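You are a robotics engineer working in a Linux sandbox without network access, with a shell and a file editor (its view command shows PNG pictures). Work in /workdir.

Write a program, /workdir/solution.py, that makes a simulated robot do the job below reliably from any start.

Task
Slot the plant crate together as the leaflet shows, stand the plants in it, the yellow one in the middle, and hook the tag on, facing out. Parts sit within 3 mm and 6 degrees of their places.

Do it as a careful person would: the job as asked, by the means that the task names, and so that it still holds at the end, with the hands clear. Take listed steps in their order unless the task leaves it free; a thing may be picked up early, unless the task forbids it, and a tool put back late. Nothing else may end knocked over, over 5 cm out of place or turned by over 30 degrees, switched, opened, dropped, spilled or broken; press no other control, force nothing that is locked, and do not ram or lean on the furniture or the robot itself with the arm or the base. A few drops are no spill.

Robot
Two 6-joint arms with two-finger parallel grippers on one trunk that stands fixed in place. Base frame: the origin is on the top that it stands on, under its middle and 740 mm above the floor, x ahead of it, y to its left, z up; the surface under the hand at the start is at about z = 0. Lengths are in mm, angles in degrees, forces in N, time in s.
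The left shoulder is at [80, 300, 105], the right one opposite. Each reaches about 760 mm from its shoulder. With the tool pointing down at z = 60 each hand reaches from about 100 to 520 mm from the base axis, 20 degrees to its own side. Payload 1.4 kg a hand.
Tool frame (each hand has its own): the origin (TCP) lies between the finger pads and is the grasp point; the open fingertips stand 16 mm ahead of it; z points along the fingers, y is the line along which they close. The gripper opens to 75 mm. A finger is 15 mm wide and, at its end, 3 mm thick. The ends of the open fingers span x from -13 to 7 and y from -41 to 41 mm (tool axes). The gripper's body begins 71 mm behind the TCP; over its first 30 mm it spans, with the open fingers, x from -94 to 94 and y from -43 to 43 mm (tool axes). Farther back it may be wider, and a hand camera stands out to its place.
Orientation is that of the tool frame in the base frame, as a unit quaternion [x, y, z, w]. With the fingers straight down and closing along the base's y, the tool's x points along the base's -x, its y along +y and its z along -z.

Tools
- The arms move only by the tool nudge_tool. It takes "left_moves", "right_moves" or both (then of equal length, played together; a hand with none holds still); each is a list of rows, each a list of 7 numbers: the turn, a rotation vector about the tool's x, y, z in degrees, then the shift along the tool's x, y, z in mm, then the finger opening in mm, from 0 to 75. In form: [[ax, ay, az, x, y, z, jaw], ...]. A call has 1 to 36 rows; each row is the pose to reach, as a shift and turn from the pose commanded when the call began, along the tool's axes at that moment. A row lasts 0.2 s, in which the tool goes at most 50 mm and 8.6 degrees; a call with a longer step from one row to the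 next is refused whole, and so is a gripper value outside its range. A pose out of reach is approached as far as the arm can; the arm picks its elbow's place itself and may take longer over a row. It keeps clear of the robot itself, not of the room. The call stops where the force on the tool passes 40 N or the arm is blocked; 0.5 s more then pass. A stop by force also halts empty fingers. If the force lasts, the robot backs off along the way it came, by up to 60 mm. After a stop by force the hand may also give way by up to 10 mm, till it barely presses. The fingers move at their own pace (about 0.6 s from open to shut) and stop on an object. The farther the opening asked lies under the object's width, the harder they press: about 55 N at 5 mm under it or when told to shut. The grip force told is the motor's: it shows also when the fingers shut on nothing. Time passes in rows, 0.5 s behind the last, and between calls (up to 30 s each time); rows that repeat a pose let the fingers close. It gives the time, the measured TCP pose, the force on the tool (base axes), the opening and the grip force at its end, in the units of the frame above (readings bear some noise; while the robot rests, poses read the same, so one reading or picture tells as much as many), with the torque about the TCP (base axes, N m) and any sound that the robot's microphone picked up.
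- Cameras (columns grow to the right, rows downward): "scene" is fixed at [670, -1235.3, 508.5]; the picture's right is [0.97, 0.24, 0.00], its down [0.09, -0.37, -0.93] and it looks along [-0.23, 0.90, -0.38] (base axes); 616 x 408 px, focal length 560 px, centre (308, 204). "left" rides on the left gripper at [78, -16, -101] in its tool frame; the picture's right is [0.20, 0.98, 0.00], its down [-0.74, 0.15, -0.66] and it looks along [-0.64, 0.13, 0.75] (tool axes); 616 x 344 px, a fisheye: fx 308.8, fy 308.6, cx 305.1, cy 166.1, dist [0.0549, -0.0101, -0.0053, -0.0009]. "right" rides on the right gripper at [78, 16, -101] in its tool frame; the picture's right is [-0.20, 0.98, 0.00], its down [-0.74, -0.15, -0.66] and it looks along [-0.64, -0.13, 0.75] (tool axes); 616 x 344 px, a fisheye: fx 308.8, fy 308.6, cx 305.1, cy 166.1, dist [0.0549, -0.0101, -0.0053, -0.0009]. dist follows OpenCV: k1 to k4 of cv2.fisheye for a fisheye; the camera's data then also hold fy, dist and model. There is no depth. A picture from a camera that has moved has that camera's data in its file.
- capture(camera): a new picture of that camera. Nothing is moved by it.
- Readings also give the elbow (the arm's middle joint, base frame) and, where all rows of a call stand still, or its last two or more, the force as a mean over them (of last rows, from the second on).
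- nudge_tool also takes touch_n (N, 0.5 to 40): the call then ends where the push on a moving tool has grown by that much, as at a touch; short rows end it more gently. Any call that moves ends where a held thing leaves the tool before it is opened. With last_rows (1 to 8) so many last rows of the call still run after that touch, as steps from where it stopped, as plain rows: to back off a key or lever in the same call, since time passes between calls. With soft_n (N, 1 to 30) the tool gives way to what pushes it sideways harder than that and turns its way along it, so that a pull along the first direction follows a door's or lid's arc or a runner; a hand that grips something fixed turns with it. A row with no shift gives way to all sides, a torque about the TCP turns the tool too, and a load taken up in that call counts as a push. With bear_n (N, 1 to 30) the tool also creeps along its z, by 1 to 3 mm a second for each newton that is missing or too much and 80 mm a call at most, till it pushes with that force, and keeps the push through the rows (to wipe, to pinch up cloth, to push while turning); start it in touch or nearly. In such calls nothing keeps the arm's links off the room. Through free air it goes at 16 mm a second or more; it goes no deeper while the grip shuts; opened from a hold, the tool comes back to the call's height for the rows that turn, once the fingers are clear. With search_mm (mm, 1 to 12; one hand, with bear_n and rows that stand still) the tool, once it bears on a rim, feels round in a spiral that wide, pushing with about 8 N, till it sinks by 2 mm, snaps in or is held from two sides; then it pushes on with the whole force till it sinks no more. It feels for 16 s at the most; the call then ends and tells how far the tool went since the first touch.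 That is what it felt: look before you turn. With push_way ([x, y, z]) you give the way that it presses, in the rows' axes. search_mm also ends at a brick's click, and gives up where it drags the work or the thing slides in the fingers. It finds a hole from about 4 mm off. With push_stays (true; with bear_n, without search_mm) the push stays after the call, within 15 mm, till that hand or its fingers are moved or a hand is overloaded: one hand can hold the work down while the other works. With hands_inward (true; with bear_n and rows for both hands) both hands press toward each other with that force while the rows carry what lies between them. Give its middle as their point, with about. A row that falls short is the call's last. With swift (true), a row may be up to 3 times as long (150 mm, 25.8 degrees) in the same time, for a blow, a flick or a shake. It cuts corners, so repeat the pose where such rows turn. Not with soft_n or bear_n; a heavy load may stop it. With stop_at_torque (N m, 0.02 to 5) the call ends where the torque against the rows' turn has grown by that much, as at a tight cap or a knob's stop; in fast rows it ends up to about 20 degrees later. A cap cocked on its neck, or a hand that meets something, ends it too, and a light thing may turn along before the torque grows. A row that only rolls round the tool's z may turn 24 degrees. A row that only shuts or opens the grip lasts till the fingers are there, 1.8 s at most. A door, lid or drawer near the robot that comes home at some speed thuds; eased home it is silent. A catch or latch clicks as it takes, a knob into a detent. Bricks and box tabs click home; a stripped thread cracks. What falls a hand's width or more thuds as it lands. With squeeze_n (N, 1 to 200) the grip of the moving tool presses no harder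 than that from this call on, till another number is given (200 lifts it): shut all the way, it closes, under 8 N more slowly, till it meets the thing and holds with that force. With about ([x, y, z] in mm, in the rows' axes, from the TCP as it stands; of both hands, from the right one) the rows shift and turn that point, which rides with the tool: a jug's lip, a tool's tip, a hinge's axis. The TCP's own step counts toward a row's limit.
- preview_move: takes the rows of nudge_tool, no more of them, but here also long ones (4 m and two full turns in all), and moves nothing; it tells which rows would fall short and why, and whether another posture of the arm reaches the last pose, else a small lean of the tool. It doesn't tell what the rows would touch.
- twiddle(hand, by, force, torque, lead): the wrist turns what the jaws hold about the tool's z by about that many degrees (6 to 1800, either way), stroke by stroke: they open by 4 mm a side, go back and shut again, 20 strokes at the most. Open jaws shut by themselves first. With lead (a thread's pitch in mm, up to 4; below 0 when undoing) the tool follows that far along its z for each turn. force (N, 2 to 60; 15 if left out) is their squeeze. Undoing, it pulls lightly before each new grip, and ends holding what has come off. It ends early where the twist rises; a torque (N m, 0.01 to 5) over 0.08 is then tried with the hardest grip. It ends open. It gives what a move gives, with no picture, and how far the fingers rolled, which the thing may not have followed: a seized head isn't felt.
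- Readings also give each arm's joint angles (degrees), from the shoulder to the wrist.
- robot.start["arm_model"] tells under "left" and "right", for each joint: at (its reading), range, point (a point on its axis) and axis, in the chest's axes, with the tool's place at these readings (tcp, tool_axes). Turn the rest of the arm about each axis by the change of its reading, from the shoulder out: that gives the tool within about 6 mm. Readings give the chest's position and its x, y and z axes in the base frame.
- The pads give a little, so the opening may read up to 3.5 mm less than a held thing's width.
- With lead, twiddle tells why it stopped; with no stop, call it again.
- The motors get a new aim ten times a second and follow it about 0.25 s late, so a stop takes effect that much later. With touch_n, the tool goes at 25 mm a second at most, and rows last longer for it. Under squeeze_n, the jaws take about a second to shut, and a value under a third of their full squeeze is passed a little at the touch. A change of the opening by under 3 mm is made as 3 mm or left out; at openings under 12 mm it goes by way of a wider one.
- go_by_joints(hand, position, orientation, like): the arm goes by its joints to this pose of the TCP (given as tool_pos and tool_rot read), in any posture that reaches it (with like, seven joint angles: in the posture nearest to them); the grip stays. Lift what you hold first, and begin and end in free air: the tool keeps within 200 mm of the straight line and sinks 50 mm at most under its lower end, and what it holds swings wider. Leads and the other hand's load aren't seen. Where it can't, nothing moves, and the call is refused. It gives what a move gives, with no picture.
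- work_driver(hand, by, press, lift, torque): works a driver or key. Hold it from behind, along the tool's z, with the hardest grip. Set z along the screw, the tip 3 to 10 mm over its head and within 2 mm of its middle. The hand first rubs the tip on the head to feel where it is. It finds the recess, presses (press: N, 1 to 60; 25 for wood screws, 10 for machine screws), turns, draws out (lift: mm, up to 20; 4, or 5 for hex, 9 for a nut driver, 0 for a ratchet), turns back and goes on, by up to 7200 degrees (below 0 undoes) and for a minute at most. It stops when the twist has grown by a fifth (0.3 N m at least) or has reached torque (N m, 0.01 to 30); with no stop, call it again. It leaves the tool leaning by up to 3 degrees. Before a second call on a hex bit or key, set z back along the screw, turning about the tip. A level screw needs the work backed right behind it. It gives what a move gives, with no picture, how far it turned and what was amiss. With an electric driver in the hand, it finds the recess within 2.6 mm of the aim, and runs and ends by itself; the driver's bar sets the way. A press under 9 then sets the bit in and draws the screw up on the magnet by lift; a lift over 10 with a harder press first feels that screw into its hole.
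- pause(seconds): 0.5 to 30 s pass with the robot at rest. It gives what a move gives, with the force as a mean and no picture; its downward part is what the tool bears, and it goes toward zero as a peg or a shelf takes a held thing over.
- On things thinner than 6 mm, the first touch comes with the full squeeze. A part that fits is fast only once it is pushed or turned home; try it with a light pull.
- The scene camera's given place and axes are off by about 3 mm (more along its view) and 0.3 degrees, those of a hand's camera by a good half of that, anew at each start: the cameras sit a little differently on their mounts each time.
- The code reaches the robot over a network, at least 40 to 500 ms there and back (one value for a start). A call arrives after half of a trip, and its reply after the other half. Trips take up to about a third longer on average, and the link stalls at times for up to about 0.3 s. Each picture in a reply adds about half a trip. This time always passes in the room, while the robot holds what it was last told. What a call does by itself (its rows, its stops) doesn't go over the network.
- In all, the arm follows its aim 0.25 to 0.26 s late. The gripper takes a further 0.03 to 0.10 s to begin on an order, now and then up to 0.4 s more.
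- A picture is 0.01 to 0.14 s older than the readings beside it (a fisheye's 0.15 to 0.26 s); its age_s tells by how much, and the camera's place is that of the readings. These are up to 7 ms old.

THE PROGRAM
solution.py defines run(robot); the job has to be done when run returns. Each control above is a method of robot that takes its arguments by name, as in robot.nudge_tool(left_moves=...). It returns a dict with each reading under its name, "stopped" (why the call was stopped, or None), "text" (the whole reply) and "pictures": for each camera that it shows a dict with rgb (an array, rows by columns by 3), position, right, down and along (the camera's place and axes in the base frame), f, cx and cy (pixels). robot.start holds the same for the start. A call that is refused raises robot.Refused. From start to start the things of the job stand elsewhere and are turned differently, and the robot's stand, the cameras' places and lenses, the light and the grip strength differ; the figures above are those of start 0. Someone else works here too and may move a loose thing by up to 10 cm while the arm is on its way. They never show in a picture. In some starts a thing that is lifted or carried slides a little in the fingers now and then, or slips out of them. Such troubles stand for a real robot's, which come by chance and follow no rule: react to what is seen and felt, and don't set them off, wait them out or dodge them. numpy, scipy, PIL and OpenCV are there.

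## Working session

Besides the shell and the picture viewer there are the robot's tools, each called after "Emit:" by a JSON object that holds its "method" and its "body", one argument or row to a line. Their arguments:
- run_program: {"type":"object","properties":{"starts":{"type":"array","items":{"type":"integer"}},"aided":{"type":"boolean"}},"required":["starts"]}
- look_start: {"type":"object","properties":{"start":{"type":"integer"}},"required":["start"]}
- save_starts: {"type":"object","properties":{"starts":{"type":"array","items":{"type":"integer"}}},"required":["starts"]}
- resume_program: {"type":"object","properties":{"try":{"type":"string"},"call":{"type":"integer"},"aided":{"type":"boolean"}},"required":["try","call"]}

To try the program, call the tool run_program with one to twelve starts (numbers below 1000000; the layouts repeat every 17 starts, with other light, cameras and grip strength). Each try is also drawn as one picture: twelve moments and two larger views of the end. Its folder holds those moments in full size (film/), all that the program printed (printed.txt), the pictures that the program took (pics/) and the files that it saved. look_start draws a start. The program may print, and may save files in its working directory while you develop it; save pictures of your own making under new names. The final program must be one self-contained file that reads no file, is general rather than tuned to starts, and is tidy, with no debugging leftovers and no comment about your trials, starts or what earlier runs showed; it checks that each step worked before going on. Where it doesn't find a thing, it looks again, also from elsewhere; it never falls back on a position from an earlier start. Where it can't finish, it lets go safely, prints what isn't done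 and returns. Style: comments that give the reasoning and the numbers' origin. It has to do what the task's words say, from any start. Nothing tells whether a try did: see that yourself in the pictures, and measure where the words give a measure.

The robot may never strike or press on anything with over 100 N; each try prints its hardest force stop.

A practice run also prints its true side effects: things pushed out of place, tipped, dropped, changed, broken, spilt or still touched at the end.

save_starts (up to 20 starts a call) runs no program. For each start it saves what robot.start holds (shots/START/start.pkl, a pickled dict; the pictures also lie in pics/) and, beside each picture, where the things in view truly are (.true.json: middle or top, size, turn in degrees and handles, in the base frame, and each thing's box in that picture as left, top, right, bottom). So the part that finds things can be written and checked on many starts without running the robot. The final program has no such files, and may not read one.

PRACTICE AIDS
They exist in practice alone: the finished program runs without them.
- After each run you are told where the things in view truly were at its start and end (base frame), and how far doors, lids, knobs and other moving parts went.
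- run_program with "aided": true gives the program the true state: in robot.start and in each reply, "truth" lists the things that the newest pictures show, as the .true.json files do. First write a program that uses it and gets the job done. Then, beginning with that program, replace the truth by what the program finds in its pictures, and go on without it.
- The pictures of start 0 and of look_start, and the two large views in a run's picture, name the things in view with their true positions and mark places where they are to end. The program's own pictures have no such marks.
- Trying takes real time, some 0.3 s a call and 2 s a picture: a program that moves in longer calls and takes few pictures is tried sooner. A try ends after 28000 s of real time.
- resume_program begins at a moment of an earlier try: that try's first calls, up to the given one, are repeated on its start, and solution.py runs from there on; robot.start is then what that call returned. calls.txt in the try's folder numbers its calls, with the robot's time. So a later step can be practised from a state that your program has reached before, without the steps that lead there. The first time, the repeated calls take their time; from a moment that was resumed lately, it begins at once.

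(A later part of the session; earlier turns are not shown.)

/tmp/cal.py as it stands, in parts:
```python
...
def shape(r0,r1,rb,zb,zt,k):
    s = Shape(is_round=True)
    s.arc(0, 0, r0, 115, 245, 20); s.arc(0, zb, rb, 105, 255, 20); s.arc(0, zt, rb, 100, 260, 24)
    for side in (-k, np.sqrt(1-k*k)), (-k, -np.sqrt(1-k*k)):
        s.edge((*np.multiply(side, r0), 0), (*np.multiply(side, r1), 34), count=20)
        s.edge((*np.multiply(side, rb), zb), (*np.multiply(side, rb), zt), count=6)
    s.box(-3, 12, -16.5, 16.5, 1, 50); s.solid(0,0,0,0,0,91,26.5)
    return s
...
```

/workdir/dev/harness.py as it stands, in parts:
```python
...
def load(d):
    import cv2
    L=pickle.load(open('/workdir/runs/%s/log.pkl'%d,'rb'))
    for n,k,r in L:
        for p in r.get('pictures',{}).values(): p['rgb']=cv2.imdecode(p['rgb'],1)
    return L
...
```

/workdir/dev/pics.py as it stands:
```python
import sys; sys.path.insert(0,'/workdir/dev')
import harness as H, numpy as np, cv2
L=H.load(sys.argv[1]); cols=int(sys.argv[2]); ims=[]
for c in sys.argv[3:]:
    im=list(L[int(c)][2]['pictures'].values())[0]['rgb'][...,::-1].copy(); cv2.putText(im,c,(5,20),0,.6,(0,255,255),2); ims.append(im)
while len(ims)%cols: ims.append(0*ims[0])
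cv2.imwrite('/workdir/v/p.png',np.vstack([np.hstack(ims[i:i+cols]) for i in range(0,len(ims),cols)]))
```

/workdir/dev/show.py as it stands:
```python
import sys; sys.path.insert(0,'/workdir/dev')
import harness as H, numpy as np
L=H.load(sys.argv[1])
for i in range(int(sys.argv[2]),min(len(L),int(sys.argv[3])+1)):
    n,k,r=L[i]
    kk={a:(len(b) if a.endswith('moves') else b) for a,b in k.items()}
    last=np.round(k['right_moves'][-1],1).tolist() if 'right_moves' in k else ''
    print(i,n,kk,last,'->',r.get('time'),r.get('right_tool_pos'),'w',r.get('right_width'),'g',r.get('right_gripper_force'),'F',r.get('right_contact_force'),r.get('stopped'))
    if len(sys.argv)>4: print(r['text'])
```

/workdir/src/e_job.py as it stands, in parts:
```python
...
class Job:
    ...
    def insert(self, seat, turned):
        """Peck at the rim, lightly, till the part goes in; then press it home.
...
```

```bash
cd /workdir; cut -c1-150 runs/034_start46/detail.txt | head -90 | grep -v lag
```

```text
[2]   see loose part n182 0.97 d2 [ 315.6 -511.8   -0.2] off [ 0.1 -0.6  0.9 -2.3  0.7  1.9] 
[2] TAKE post timber board [ -26.4 -109.9] heading -180 tilt 15 t 258.5 cpu 3
[4]   see timber board n588 0.94 d5 [224.5 -70.6 -51.1] off [ 0.1 -0.5  0.7 -2.2  2.   1.9] 
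[7]   see timber board n496 0.95 d0 [224.4 -70.5 -51.1] off [ 0.1 -0.6  0.7 -2.2  2.1  1.9] 
[12]   held n65 0.90 d0 [ 1.1 -0.   2.7  0.1  0.2 -0. ] mount [-0.3 -0.6  0.2] w 23.2 
[12]  miss [-0.6  0.5 -3.2  0.1 -0.2 -0.1] w 23.2
[15]   held n72 0.92 d1 [ 1.  -0.   2.9  0.1 -0.  -0.1] mount [-0.3 -0.6  0.1] w 23.2 
[15]   see crate floor n300 0.66 d1 [ 391.7 -323.7  -61.4] off [ 0.1 -0.6  0.7 -2.1  2.1  1.9] FAIL False
[15] SAY Trying again: the crate floor is not where it was
[16] FIND crate floor
[18]   held n72 0.92 d0 [ 1.  -0.   2.9  0.1 -0.1 -0.1] mount [-0.3 -0.6  0.1] w 23.2 
[18]   see crate floor n300 0.64 d1 [ 391.7 -323.7  -61.4] off [ 0.1 -0.6  0.7 -2.1  2.1  1.9] FAIL False
[20]   held n67 0.92 d0 [ 0.9 -0.   2.9  0.1  0.1 -0.1] mount [-0.3 -0.6  0.1] w 23.2 
[22]   held n72 0.91 d0 [ 0.9 -0.   3.   0.1 -0.  -0.2] mount [-0.3 -0.6  0.1] w 23.2 
[22] locate crate floor True [ 390.1 -326.7  -61.4] 0.0 off [ 0.1 -0.6  0.7 -2.1  2.1  1.9]
[24]   held n72 0.88 d0 [ 1.  -0.   2.9  0.1 -0.1 -0.2] mount [-0.3 -0.6  0.1] w 23.2 
[24]   see crate floor n301 0.64 d0 [ 390.1 -326.7  -61.4] off [ 0.1 -0.6  0.7 -2.1  2.1  1.9] FAIL False
[24] SAY Trying again: the crate floor is not where it was
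[25] FIND crate floor
[27]   held n72 0.87 d0 [ 1.  -0.   2.9  0.1 -0.1 -0.2] mount [-0.3 -0.6  0.1] w 23.2 
[27]   see crate floor n302 0.64 d0 [ 390.1 -326.7  -61.4] off [ 0.1 -0.6  0.7 -2.1  2.1  1.9] FAIL False
[29]   held n68 0.89 d0 [ 0.9 -0.   2.9  0.1  0.1 -0.2] mount [-0.3 -0.6  0.1] w 23.2 
[31]   held n71 0.92 d0 [ 0.9 -0.   3.   0.1  0.  -0.2] mount [-0.3 -0.6  0.1] w 23.2 
[31] locate crate floor True [ 387.4 -327.7  -61.5] 0.0 off [ 0.1 -0.6  0.7 -2.1  2.1  1.9]
[33]   held n72 0.87 d0 [ 1.  -0.   2.9  0.1 -0.1 -0.2] mount [-0.3 -0.6  0.1] w 23.2 
[33]   see crate floor n301 0.66 d1 [ 387.4 -327.7  -61.5] off [ 0.1 -0.6  0.7 -2.1  2.1  1.9] FAIL False
[33] SAY Trying again: the crate floor is not where it was
[34] FIND crate floor
[36]   held n72 0.88 d0 [ 1.  -0.   2.9  0.1 -0.1 -0.2] mount [-0.3 -0.6  0.1] w 23.2 
[36]   see crate floor n300 0.64 d1 [ 387.4 -327.7  -61.5] off [ 0.1 -0.6  0.7 -2.1  2.1  1.9] FAIL False
[38]   held n70 0.91 d0 [ 1.  -0.   2.8  0.1  0.  -0.2] mount [-0.2 -0.6  0.1] w 23.2 
[40]   held n72 0.91 d0 [ 1.  -0.   3.   0.1 -0.  -0.2] mount [-0.3 -0.6  0.1] w 23.2 
[40] locate crate floor True [ 390.  -326.8  -61.4] 0.0 off [ 0.1 -0.6  0.7 -2.1  2.1  1.9]
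[42]   held n72 0.90 d0 [ 1.  -0.   2.9  0.1 -0.1 -0.2] mount [-0.3 -0.6  0.1] w 23.2 
[42]   see crate floor n302 0.64 d0 [ 390.  -326.8  -61.4] off [ 0.1 -0.6  0.7 -2.1  2.1  1.9] FAIL False
[42] SAY Trying again: the crate floor is not where it was
[43] FIND crate floor
[45]   held n72 0.87 d0 [ 1.  -0.   2.9  0.1 -0.1 -0.2] mount [-0.3 -0.6  0.1] w 23.2 
[45]   see crate floor n302 0.67 d0 [ 390.  -326.8  -61.4] off [ 0.1 -0.6  0.7 -2.1  2.1  1.9] FAIL False
[47]   held n68 0.89 d0 [ 1.  -0.   2.8  0.1  0.  -0.2] mount [-0.2 -0.6  0.1] w 23.2 
[49]   held n70 0.91 d0 [ 1.  -0.   2.9  0.1 -0.1 -0.2] mount [-0.3 -0.6  0.1] w 23.2 
[49] locate crate floor True [ 389.9 -326.7  -61.4] 0.0 off [ 0.1 -0.6  0.7 -2.1  2.1  1.9]
[51]   held n72 0.90 d0 [ 1.  -0.   2.9  0.1 -0.1 -0.2] mount [-0.2 -0.6  0.1] w 23.2 
[51]   see crate floor n300 0.65 d0 [ 389.9 -326.7  -61.4] off [ 0.1 -0.6  0.7 -2.1  2.1  1.9] FAIL False
[51] SAY Trying again: the crate floor is not where it was
[52] FIND crate floor
[54]   held n72 0.87 d0 [ 1.1 -0.   2.8  0.1 -0.2 -0.2] mount [-0.2 -0.6  0.1] w 23.2 
[54]   see crate floor n301 0.65 d0 [ 389.9 -326.7  -61.4] off [ 0.1 -0.6  0.7 -2.1  2.1  1.9] FAIL False
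[56]   held n66 0.90 d0 [ 1.  -0.   2.8  0.  -0.1 -0.2] mount [-0.2 -0.6  0.1] w 23.2 
[58]   held n72 0.91 d0 [ 1.  -0.   2.9  0.  -0.1 -0.2] mount [-0.2 -0.6  0.1] w 23.2 
[58] locate crate floor True [ 387.5 -327.6  -61.5] 0.0 off [ 0.1 -0.6  0.7 -2.1  2.1  1.9]
[60]   held n70 0.87 d0 [ 1.  -0.   2.9  0.  -0.1 -0.2] mount [-0.2 -0.6  0.1] w 23.2 
[60]   see crate floor n300 0.64 d0 [ 387.5 -327.6  -61.5] off [ 0.1 -0.6  0.7 -2.1  2.1  1.9] FAIL False
[60] SAY Trying again: the crate floor is not where it was
[61] FIND crate floor
[63]   held n72 0.86 d0 [ 1.  -0.   2.9  0.  -0.1 -0.2] mount [-0.2 -0.6  0.1] w 23.2 
[63]   see crate floor n300 0.62 d0 [ 387.5 -327.6  -61.5] off [ 0.1 -0.6  0.7 -2.1  2.1  1.9] FAIL False
[65]   held n67 0.89 d0 [ 1.  -0.   2.7  0.   0.1 -0.2] mount [-0.2 -0.6  0.1] w 23.2 
[67]   held n68 0.90 d0 [ 1.  -0.   2.9  0.  -0.1 -0.2] mount [-0.2 -0.6  0.1] w 23.2 
[67] locate crate floor True [ 390.1 -326.7  -61.4] 0.0 off [ 0.1 -0.6  0.7 -2.1  2.1  1.9]
[69]   held n70 0.88 d0 [ 1.  -0.   2.9  0.  -0.1 -0.2] mount [-0.2 -0.6  0.1] w 23.2 
[69]   see crate floor n302 0.63 d0 [ 390.1 -326.7  -61.4] off [ 0.1 -0.6  0.7 -2.1  2.1  1.9] FAIL False
[69] SAY Trying again: the crate floor is not where it was
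[70] FIND crate floor
[72]   held n70 0.87 d0 [ 1.1 -0.1  2.8  0.  -0.1 -0.2] mount [-0.2 -0.6  0.1] w 23.2 
[72]   see crate floor n301 0.65 d0 [ 390.1 -326.7  -61.4] off [ 0.1 -0.6  0.7 -2.1  2.1  1.9] FAIL False
[74]   held n66 0.90 d0 [ 1.  -0.1  2.7  0.  -0.  -0.2] mount [-0.2 -0.6  0.1] w 23.2 
[76]   held n70 0.91 d0 [ 1.  -0.1  2.9  0.  -0.1 -0.2] mount [-0.2 -0.6  0.1] w 23.2 
[76] locate crate floor True [ 390.2 -326.8  -61.3] 0.0 off [ 0.1 -0.6  0.7 -2.1  2.1  1.9]
[78]   held n70 0.85 d0 [ 1.1 -0.1  2.8  0.  -0.2 -0.2] mount [-0.2 -0.6  0.1] w 23.2 
[78]   see crate floor n300 0.64 d0 [ 390.2 -326.8  -61.3] off [ 0.1 -0.6  0.7 -2.1  2.1  1.9] FAIL False
[78] SAY Trying again: the crate floor is not where it was
[79] FIND crate floor
[81]   held n70 0.87 d0 [ 1.  -0.1  2.8  0.  -0.1 -0.2] mount [-0.2 -0.6  0.1] w 23.2 
[81]   see crate floor n300 0.63 d0 [ 390.2 -326.8  -61.3] off [ 0.1 -0.6  0.7 -2.1  2.1  1.9] FAIL False
[83]   held n67 0.90 d0 [ 1.  -0.1  2.7 -0.   0.  -0.2] mount [-0.2 -0.6  0.1] w 23.2 
[85]   held n68 0.89 d0 [ 1.  -0.1  2.9 -0.  -0.1 -0.2] mount [-0.2 -0.6  0.1] w 23.2 
[85] locate crate floor True [ 390.1 -326.8  -61.4] 0.0 off [ 0.1 -0.6  0.7 -2.1  2.1  1.9]
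[87]   held n70 0.85 d0 [ 1.  -0.1  2.9 -0.  -0.1 -0.2] mount [-0.2 -0.6  0.1] w 23.2 
[87]   see crate floor n301 0.65 d0 [ 390.1 -326.8  -61.4] off [ 0.1 -0.6  0.7 -2.1  2.1  1.9] FAIL False
[87] SAY Trying again: the crate floor is not where it was
[88] FIND crate floor
[90]   held n70 0.85 d0 [ 1.  -0.1  2.8 -0.  -0.1 -0.2] mount [-0.2 -0.6  0.1] w 23.2 
[90]   see crate floor n301 0.63 d0 [ 390.1 -326.8  -61.4] off [ 0.1 -0.6  0.7 -2.1  2.1  1.9] FAIL False
[92]   held n66 0.90 d0 [ 1.  -0.1  2.8 -0.   0.  -0.2] mount [-0.2 -0.6  0.1] w 23.2 
[94]   held n68 0.89 d0 [ 1.  -0.1  2.9 -0.  -0.1 -0.2] mount [-0.2 -0.6  0.1] w 23.2 
[94] locate crate floor True [ 390.1 -327.   -61.4] 0.0 off [ 0.1 -0.6  0.7 -2.1  2.1  1.9]
[96]   held n70 0.88 d0 [ 1.1 -0.1  2.8 -0.  -0.1 -0.2] mount [-0.2 -0.6  0.1] w 23.2 
[96]   see crate floor n301 0.65 d0 [ 390.1 -327.   -61.4] off [ 0.1 -0.6  0.7 -2.1  2.1  1.9] FAIL False
[96] SAY Trying again: the crate floor is not where it was
```

```bash
cd /workdir && python dev/ov.py 034_start46 o.png 1 2 15; cp v/o.png v/o1.png; python dev/ov.py 033_start46 o.png 1 2 both 69; python - <<'E'
import cv2,numpy as np
a=cv2.imread('/workdir/v/o1.png'); b=cv2.imread('/workdir/v/o.png')
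w=max(a.shape[1],b.shape[1]); p=lambda i:np.pad(i,((0,0),(0,w-i.shape[1]),(0,0)))
cv2.imwrite('/workdir/v/o.png',np.vstack([p(a),p(b)]))
E
tail -12 runs/033_start46/detail.txt | cut -c1-150; python dev/show.py 033_start46 66 70 | cut -c1-250;  python dev/show.py 034_start46 0 3 | cut -c1-250; grep -E "TAKE|STAGE|HOME|refit" runs/034_start46/detail.txt | cut -c1-120
```

```text
[61]   lag [ 0.  4.  3. -4.  4.  2.]
[63]   held n58 0.92 d0 [ 0.6 -0.   2.2  0.1  0.  -0.1] mount [-0.2 -0.6  0.1] w 23.2 
[63]   see crate floor n154 0.83 d0 [ 392.  -323.8  -61.5] off [-0.  -0.7  0.6 -2.3  1.5  2. ] 
[63]  ERR [0.13, -0.31, -0.08, 5.28] F [-0.3, -0.9, 0.6]
[65]   held n53 0.91 d0 [ 0.6 -0.   2.2  0.2  0.1 -0.2] mount [-0.2 -0.6  0.1] w 23.2 
[65]   see crate floor n149 0.85 d0 [ 391.9 -323.7  -61.5] off [-0.  -0.7  0.6 -2.3  1.5  2. ] 
[65]  ERR [0.18, -0.45, -0.12, 0.18] F [0.6, 0.2, 3.2]
[65] HOME
[69]   see crate floor n372 0.96 d0 [ 391.9 -323.9  -61.5] off [-0.  -0.7  0.6 -2.3  1.5  2. ] 
[69]   refit post n86 0.95 d0 [-112.5   44.7   20.    -0.2    0.3  -90.1] 
[69] SAY parts done
[70] end t 256.9 cpu 27
66 nudge_tool {'right_moves': 2} [-0.3, 0.2, -0.1, -0.1, -0.3, -6.6, 0.0] -> 250.0 [368.4, -202.5, 65.3] w 23.2 g 54.4 F [-1.1, -1.0, -0.5] None
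67 nudge_tool {'right_moves': 3, 'squeeze_n': 200} [-0.0, -0.0, -0.0, 0.0, -0.0, -0.0, 38.0] -> 251.5 [368.2, -202.6, 65.3] w 38.4 g 0.1 F [0.0, -0.4, -0.7] None
68 nudge_tool {'right_moves': 7} [0.1, -0.1, -0.0, 1.3, -1.6, -45.0, 38.0] -> 253.7 [361.7, -193.3, 106.5] w 38.4 g 0.0 F [-0.3, -0.5, -1.4] None
69 capture {'camera': 'right'}  -> None None w None g None F None None
70 nudge_tool {'right_moves': 9} [-9.9, 1.9, -30.6, -160.3, -195.2, -27.7, 75.0] -> 256.9 [274.2, -420.1, 179.8] w 74.9 g 0.0 F [0.7, 2.8, -2.0] None
0 start {}  -> 256.9 [274.0, -419.9, 179.8] w 74.9 g 0.0 F [2.3, 0.8, 0.9] None
1 nudge_tool {'right_moves': 4} [0.8, 7.7, 9.8, -30.8, -55.3, 53.8, 75.0] -> 258.5 [281.3, -483.8, 133.6] w 74.9 g 0.0 F [-1.1, 1.4, -0.2] None
2 capture {'camera': 'right'}  -> None None w None g None F None None
3 nudge_tool {'right_moves': 24} [-25.5, 2.6, -166.2, 340.4, 185.4, 9.3, 44.0] -> 266.9 [127.3, -131.9, 113.1] w 44.1 g 0.1 F [0.6, -0.5, 0.2] None
[2] TAKE post timber board [ -26.4 -109.9] heading -180 tilt 15 t 258.5 cpu 3
[115] HOME
[119]   refit post n76 0.94 d0 [-112.   -45.3   20.1   -0.1    0.    -0.4] 
[121] TAKE post timber board [ -78.5 -109.9] heading -180 tilt 15 t 571.3 cpu 181
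[155] HOME
[159]   refit post n118 0.96 d0 [111.7  44.8  20.3  -0.4  -0.2 179.6] 
[161] TAKE post loose part [0. 0.] heading -40 tilt 15 t 659.9 cpu 209
[291] STAGE
```

View /workdir/v/o.png

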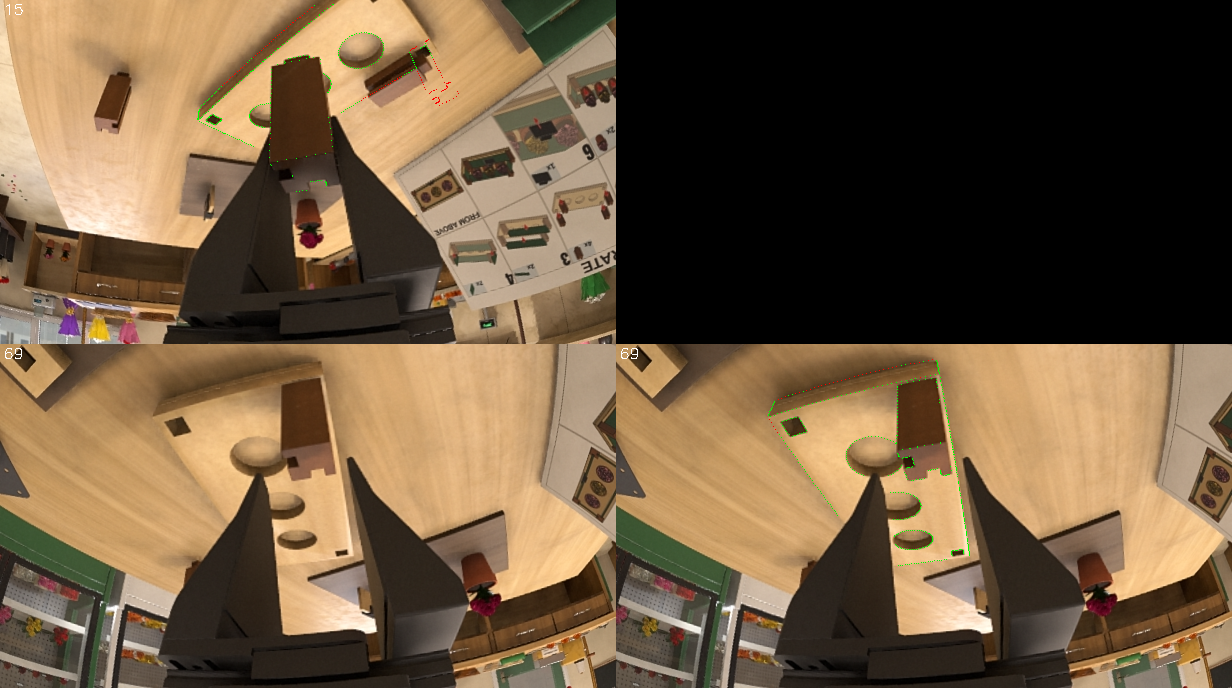

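```bash
cd /workdir && ls runs/034_start46/film | head -3; python - <<'E'
import cv2,glob,numpy as np
a=sorted(glob.glob('/workdir/runs/034_start46/film/*'))[0]; b=sorted(glob.glob('/workdir/runs/033_start46/film/*'))
print(a,b[-3:])
i=cv2.imread(a); j=cv2.imread([x for x in b if 'end' not in x][-1])
cv2.imwrite('/workdir/v/o.png',np.hstack([cv2.resize(x,(616,408)) for x in (j,i)]))
E
```

```text
00_107s.png
01_132s.png
02_168s.png
/workdir/runs/034_start46/film/00_107s.png ['/workdir/runs/033_start46/film/09_198s.png', '/workdir/runs/033_start46/film/10_235s.png', '/workdir/runs/033_start46/film/11_257s.png']
```

View /workdir/v/o.png

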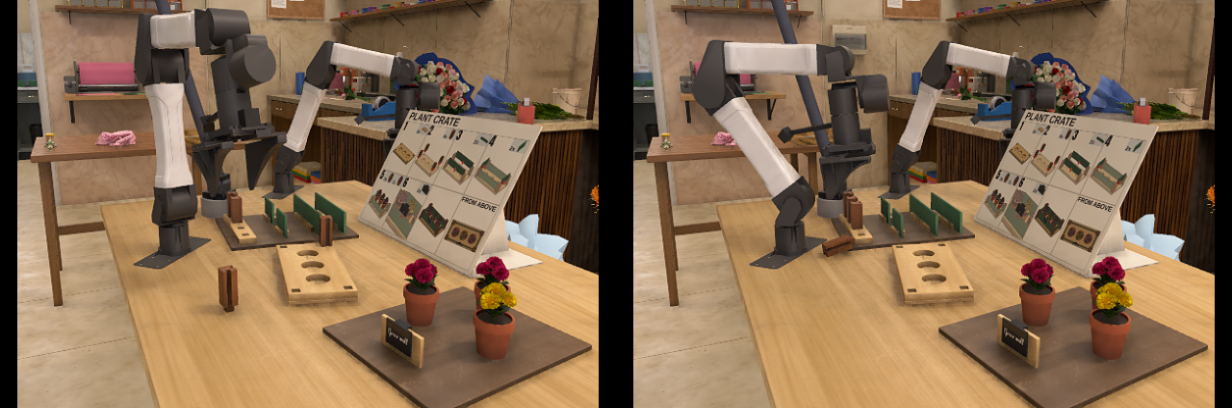

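```bash
cd /workdir && ls runs/034_start46/film; python - <<'E'
import sys; sys.path.insert(0,'/workdir/dev')
import harness as H, cv2, numpy as np
a=H.load('033_start46'); b=H.load('034_start46')
print(list(b[0][2].get('pictures',{})))
import glob
f=sorted(glob.glob('/workdir/runs/034_start46/film/*'))
cv2.imwrite('/workdir/v/o.png',np.hstack([cv2.resize(cv2.imread(x),(616,408)) for x in f[3:5]]))
E
```

```text
00_107s.png
01_132s.png
02_168s.png
03_198s.png
04_248s.png
05_297s.png
06_393s.png
07_469s.png
08_587s.png
09_708s.png
10_897s.png
11_1024s.png
[]
```

View /workdir/v/o.png

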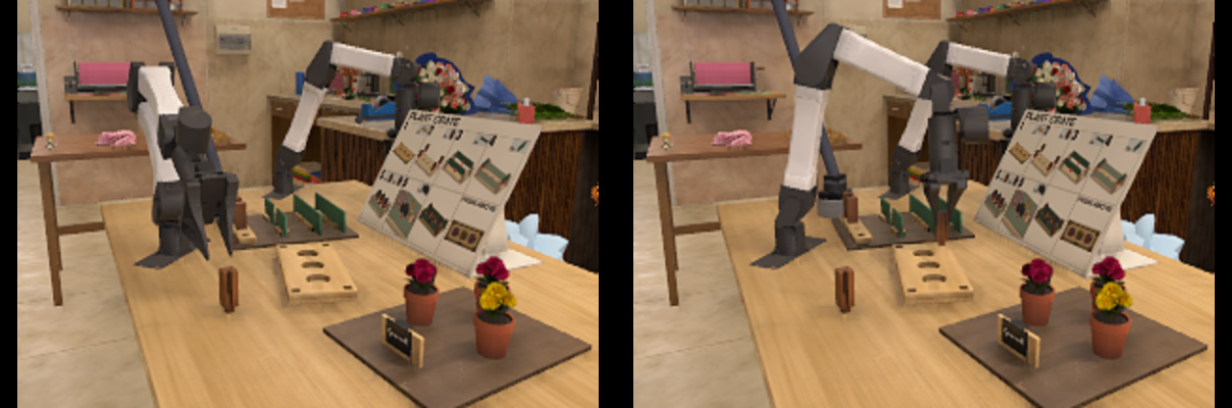

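```bash
cd /workdir && python dev/pics.py 034_start46 2 2 4; python - <<'E'
import sys; sys.path.insert(0,'/workdir/dev')
import harness as H
a=H.load('033_start46'); b=H.load('034_start46'); print(a[-1][2]['right_tool_pos'],b[0][2]['right_tool_pos'])
E
ls runs/034_start46/pics | head -30
```

```text
[274.2, -420.1, 179.8] [274.0, -419.9, 179.8]
161_right.json
161_right.png
164_right.json
164_right.png
167_right.json
167_right.png
172_right.json
172_right.png
176_right.json
176_right.png
179_right.json
179_right.png
182_right.json
182_right.png
184_right.json
184_right.png
187_right.json
187_right.png
190_right.json
190_right.png
192_right.json
192_right.png
194_right.json
194_right.png
197_right.json
197_right.png
200_right.json
200_right.png
202_right.json
202_right.png
```

View /workdir/v/p.png

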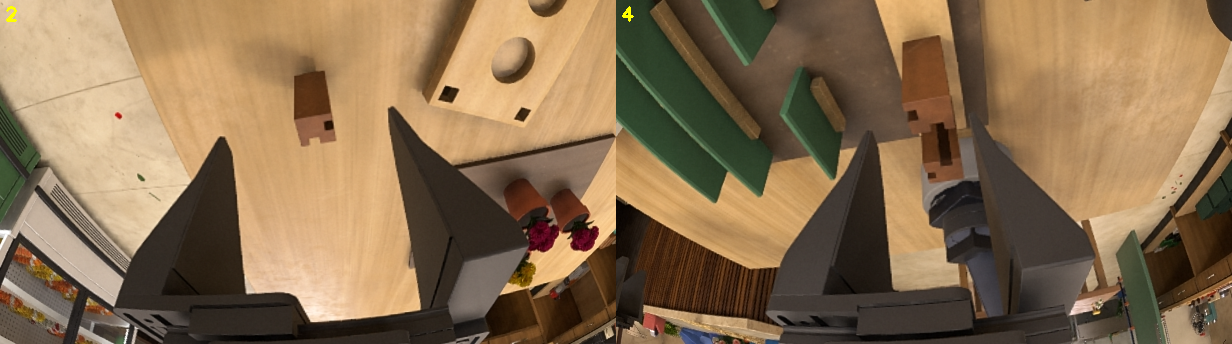

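```bash
cd /workdir; grep -h "refit" runs/02[148]_*/detail.txt | awk '{k=$3; f=($0~/FAIL False/)?"False":(($0~/FAIL None/)?"None":"ok"); c[k" "f]++} END{for(i in c) print i,c[i]}' | sort; grep "refit.*FAIL False" runs/02[148]_*/detail.txt | cut -c1-140; grep -n "yaws\|rescues\|kind\.\(width\|opening\|release\|run_in\|squeeze\|lift\)" src/*.py | cut -c1-170
```

```text
end None 41
end ok 58
long False 1
long None 5
long ok 95
plant ok 138
post None 31
post ok 161
tag ok 46
runs/028_start10/detail.txt:[172]   refit long slat n127 0.29 d18 [ 0. 60.  8.  0.  0.  0.] FAIL False
src/a_shapes.py:297:    yaws: tuple        # turns that leave the part looking the same
src/a_shapes.py:305:    rescues: list = () # grasps for when it lies on its side
src/a_shapes.py:313:def rescues(heights, headings, shorts):
src/a_shapes.py:322:            rescues((44, 30, 14), (0, 90, 180, 270), (8, 11)))
src/a_shapes.py:334:           rescues((45,), (0,), (3, 8)))
src/e_job.py:11:    grasps, extra = (np.array(column) for column in zip(*kind.rescues))
src/e_job.py:12:    sunk = kind.foot + 8 - lowest(grasps, skin(kind.width))
src/e_job.py:92:        return skin(self.held.kind.width, np.c_[apply(self.belief.in_hand(), load[:, :3]), load[:, 3]])
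src/e_job.py:293:        for point in filter(self.space(piece).fences_in, plan.patches(piece.kind.width / 2 + BOARD_TOP)):
src/e_job.py:363:        ways = np.array(list(itertools.product(kind.yaws, np.unique([-lean, 0, lean]))))
src/e_job.py:366:        cost = (space.cost(T, skin(opening)) + .5 * space.cost(backed(T, kind.run_in), skin(opening))
src/e_job.py:367:                + .5 * space.cost(shifted(T, lift), skin(kind.width)) + np.abs(ways[:, 1:]))
src/e_job.py:373:                         kind.release, (seat.hover + 16) * UP)
src/e_job.py:382:        return kind.lift * UP + free.get(kind, 0)
src/e_job.py:398:            return self.rate(kind, self.belief.place(t) @ p.at, grasps, space, kind.opening, self.way_out(t, p), lean)
src/e_job.py:445:        self.travel(backed(target(), kind.run_in), kind.opening)
src/e_job.py:447:            self.move(backed(target(), kind.run_in))
src/e_job.py:453:        self.move(backed(target(), kind.run_in))
src/e_job.py:460:        hand.set_jaw(0, squeeze_n=kind.squeeze)
src/e_job.py:462:        if abs(hand.width - kind.width + 1) > 3.5:  # the pads give by about a millimetre
src/e_job.py:463:            hand.set_jaw(kind.opening)
src/e_job.py:464:            hand.slide(-kind.run_in * belief.tool()[:3, 2])
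src/e_job.py:482:        hand.set_jaw(kind.release, squeeze_n=200)
src/e_job.py:483:        hand.slide(-kind.run_in * self.belief.tool()[:3, 2])
src/e_job.py:611:            cost, turns = self.rate(kind, place, grasp[None], space, kind.opening, 30 * UP)
src/e_job.py:615:                cost += self.rate(kind, place, again[extra < DETOUR], space, kind.opening, 30 * UP)[0].min()
src/e_job.py:674:        if not piece.kind.rescues:
```

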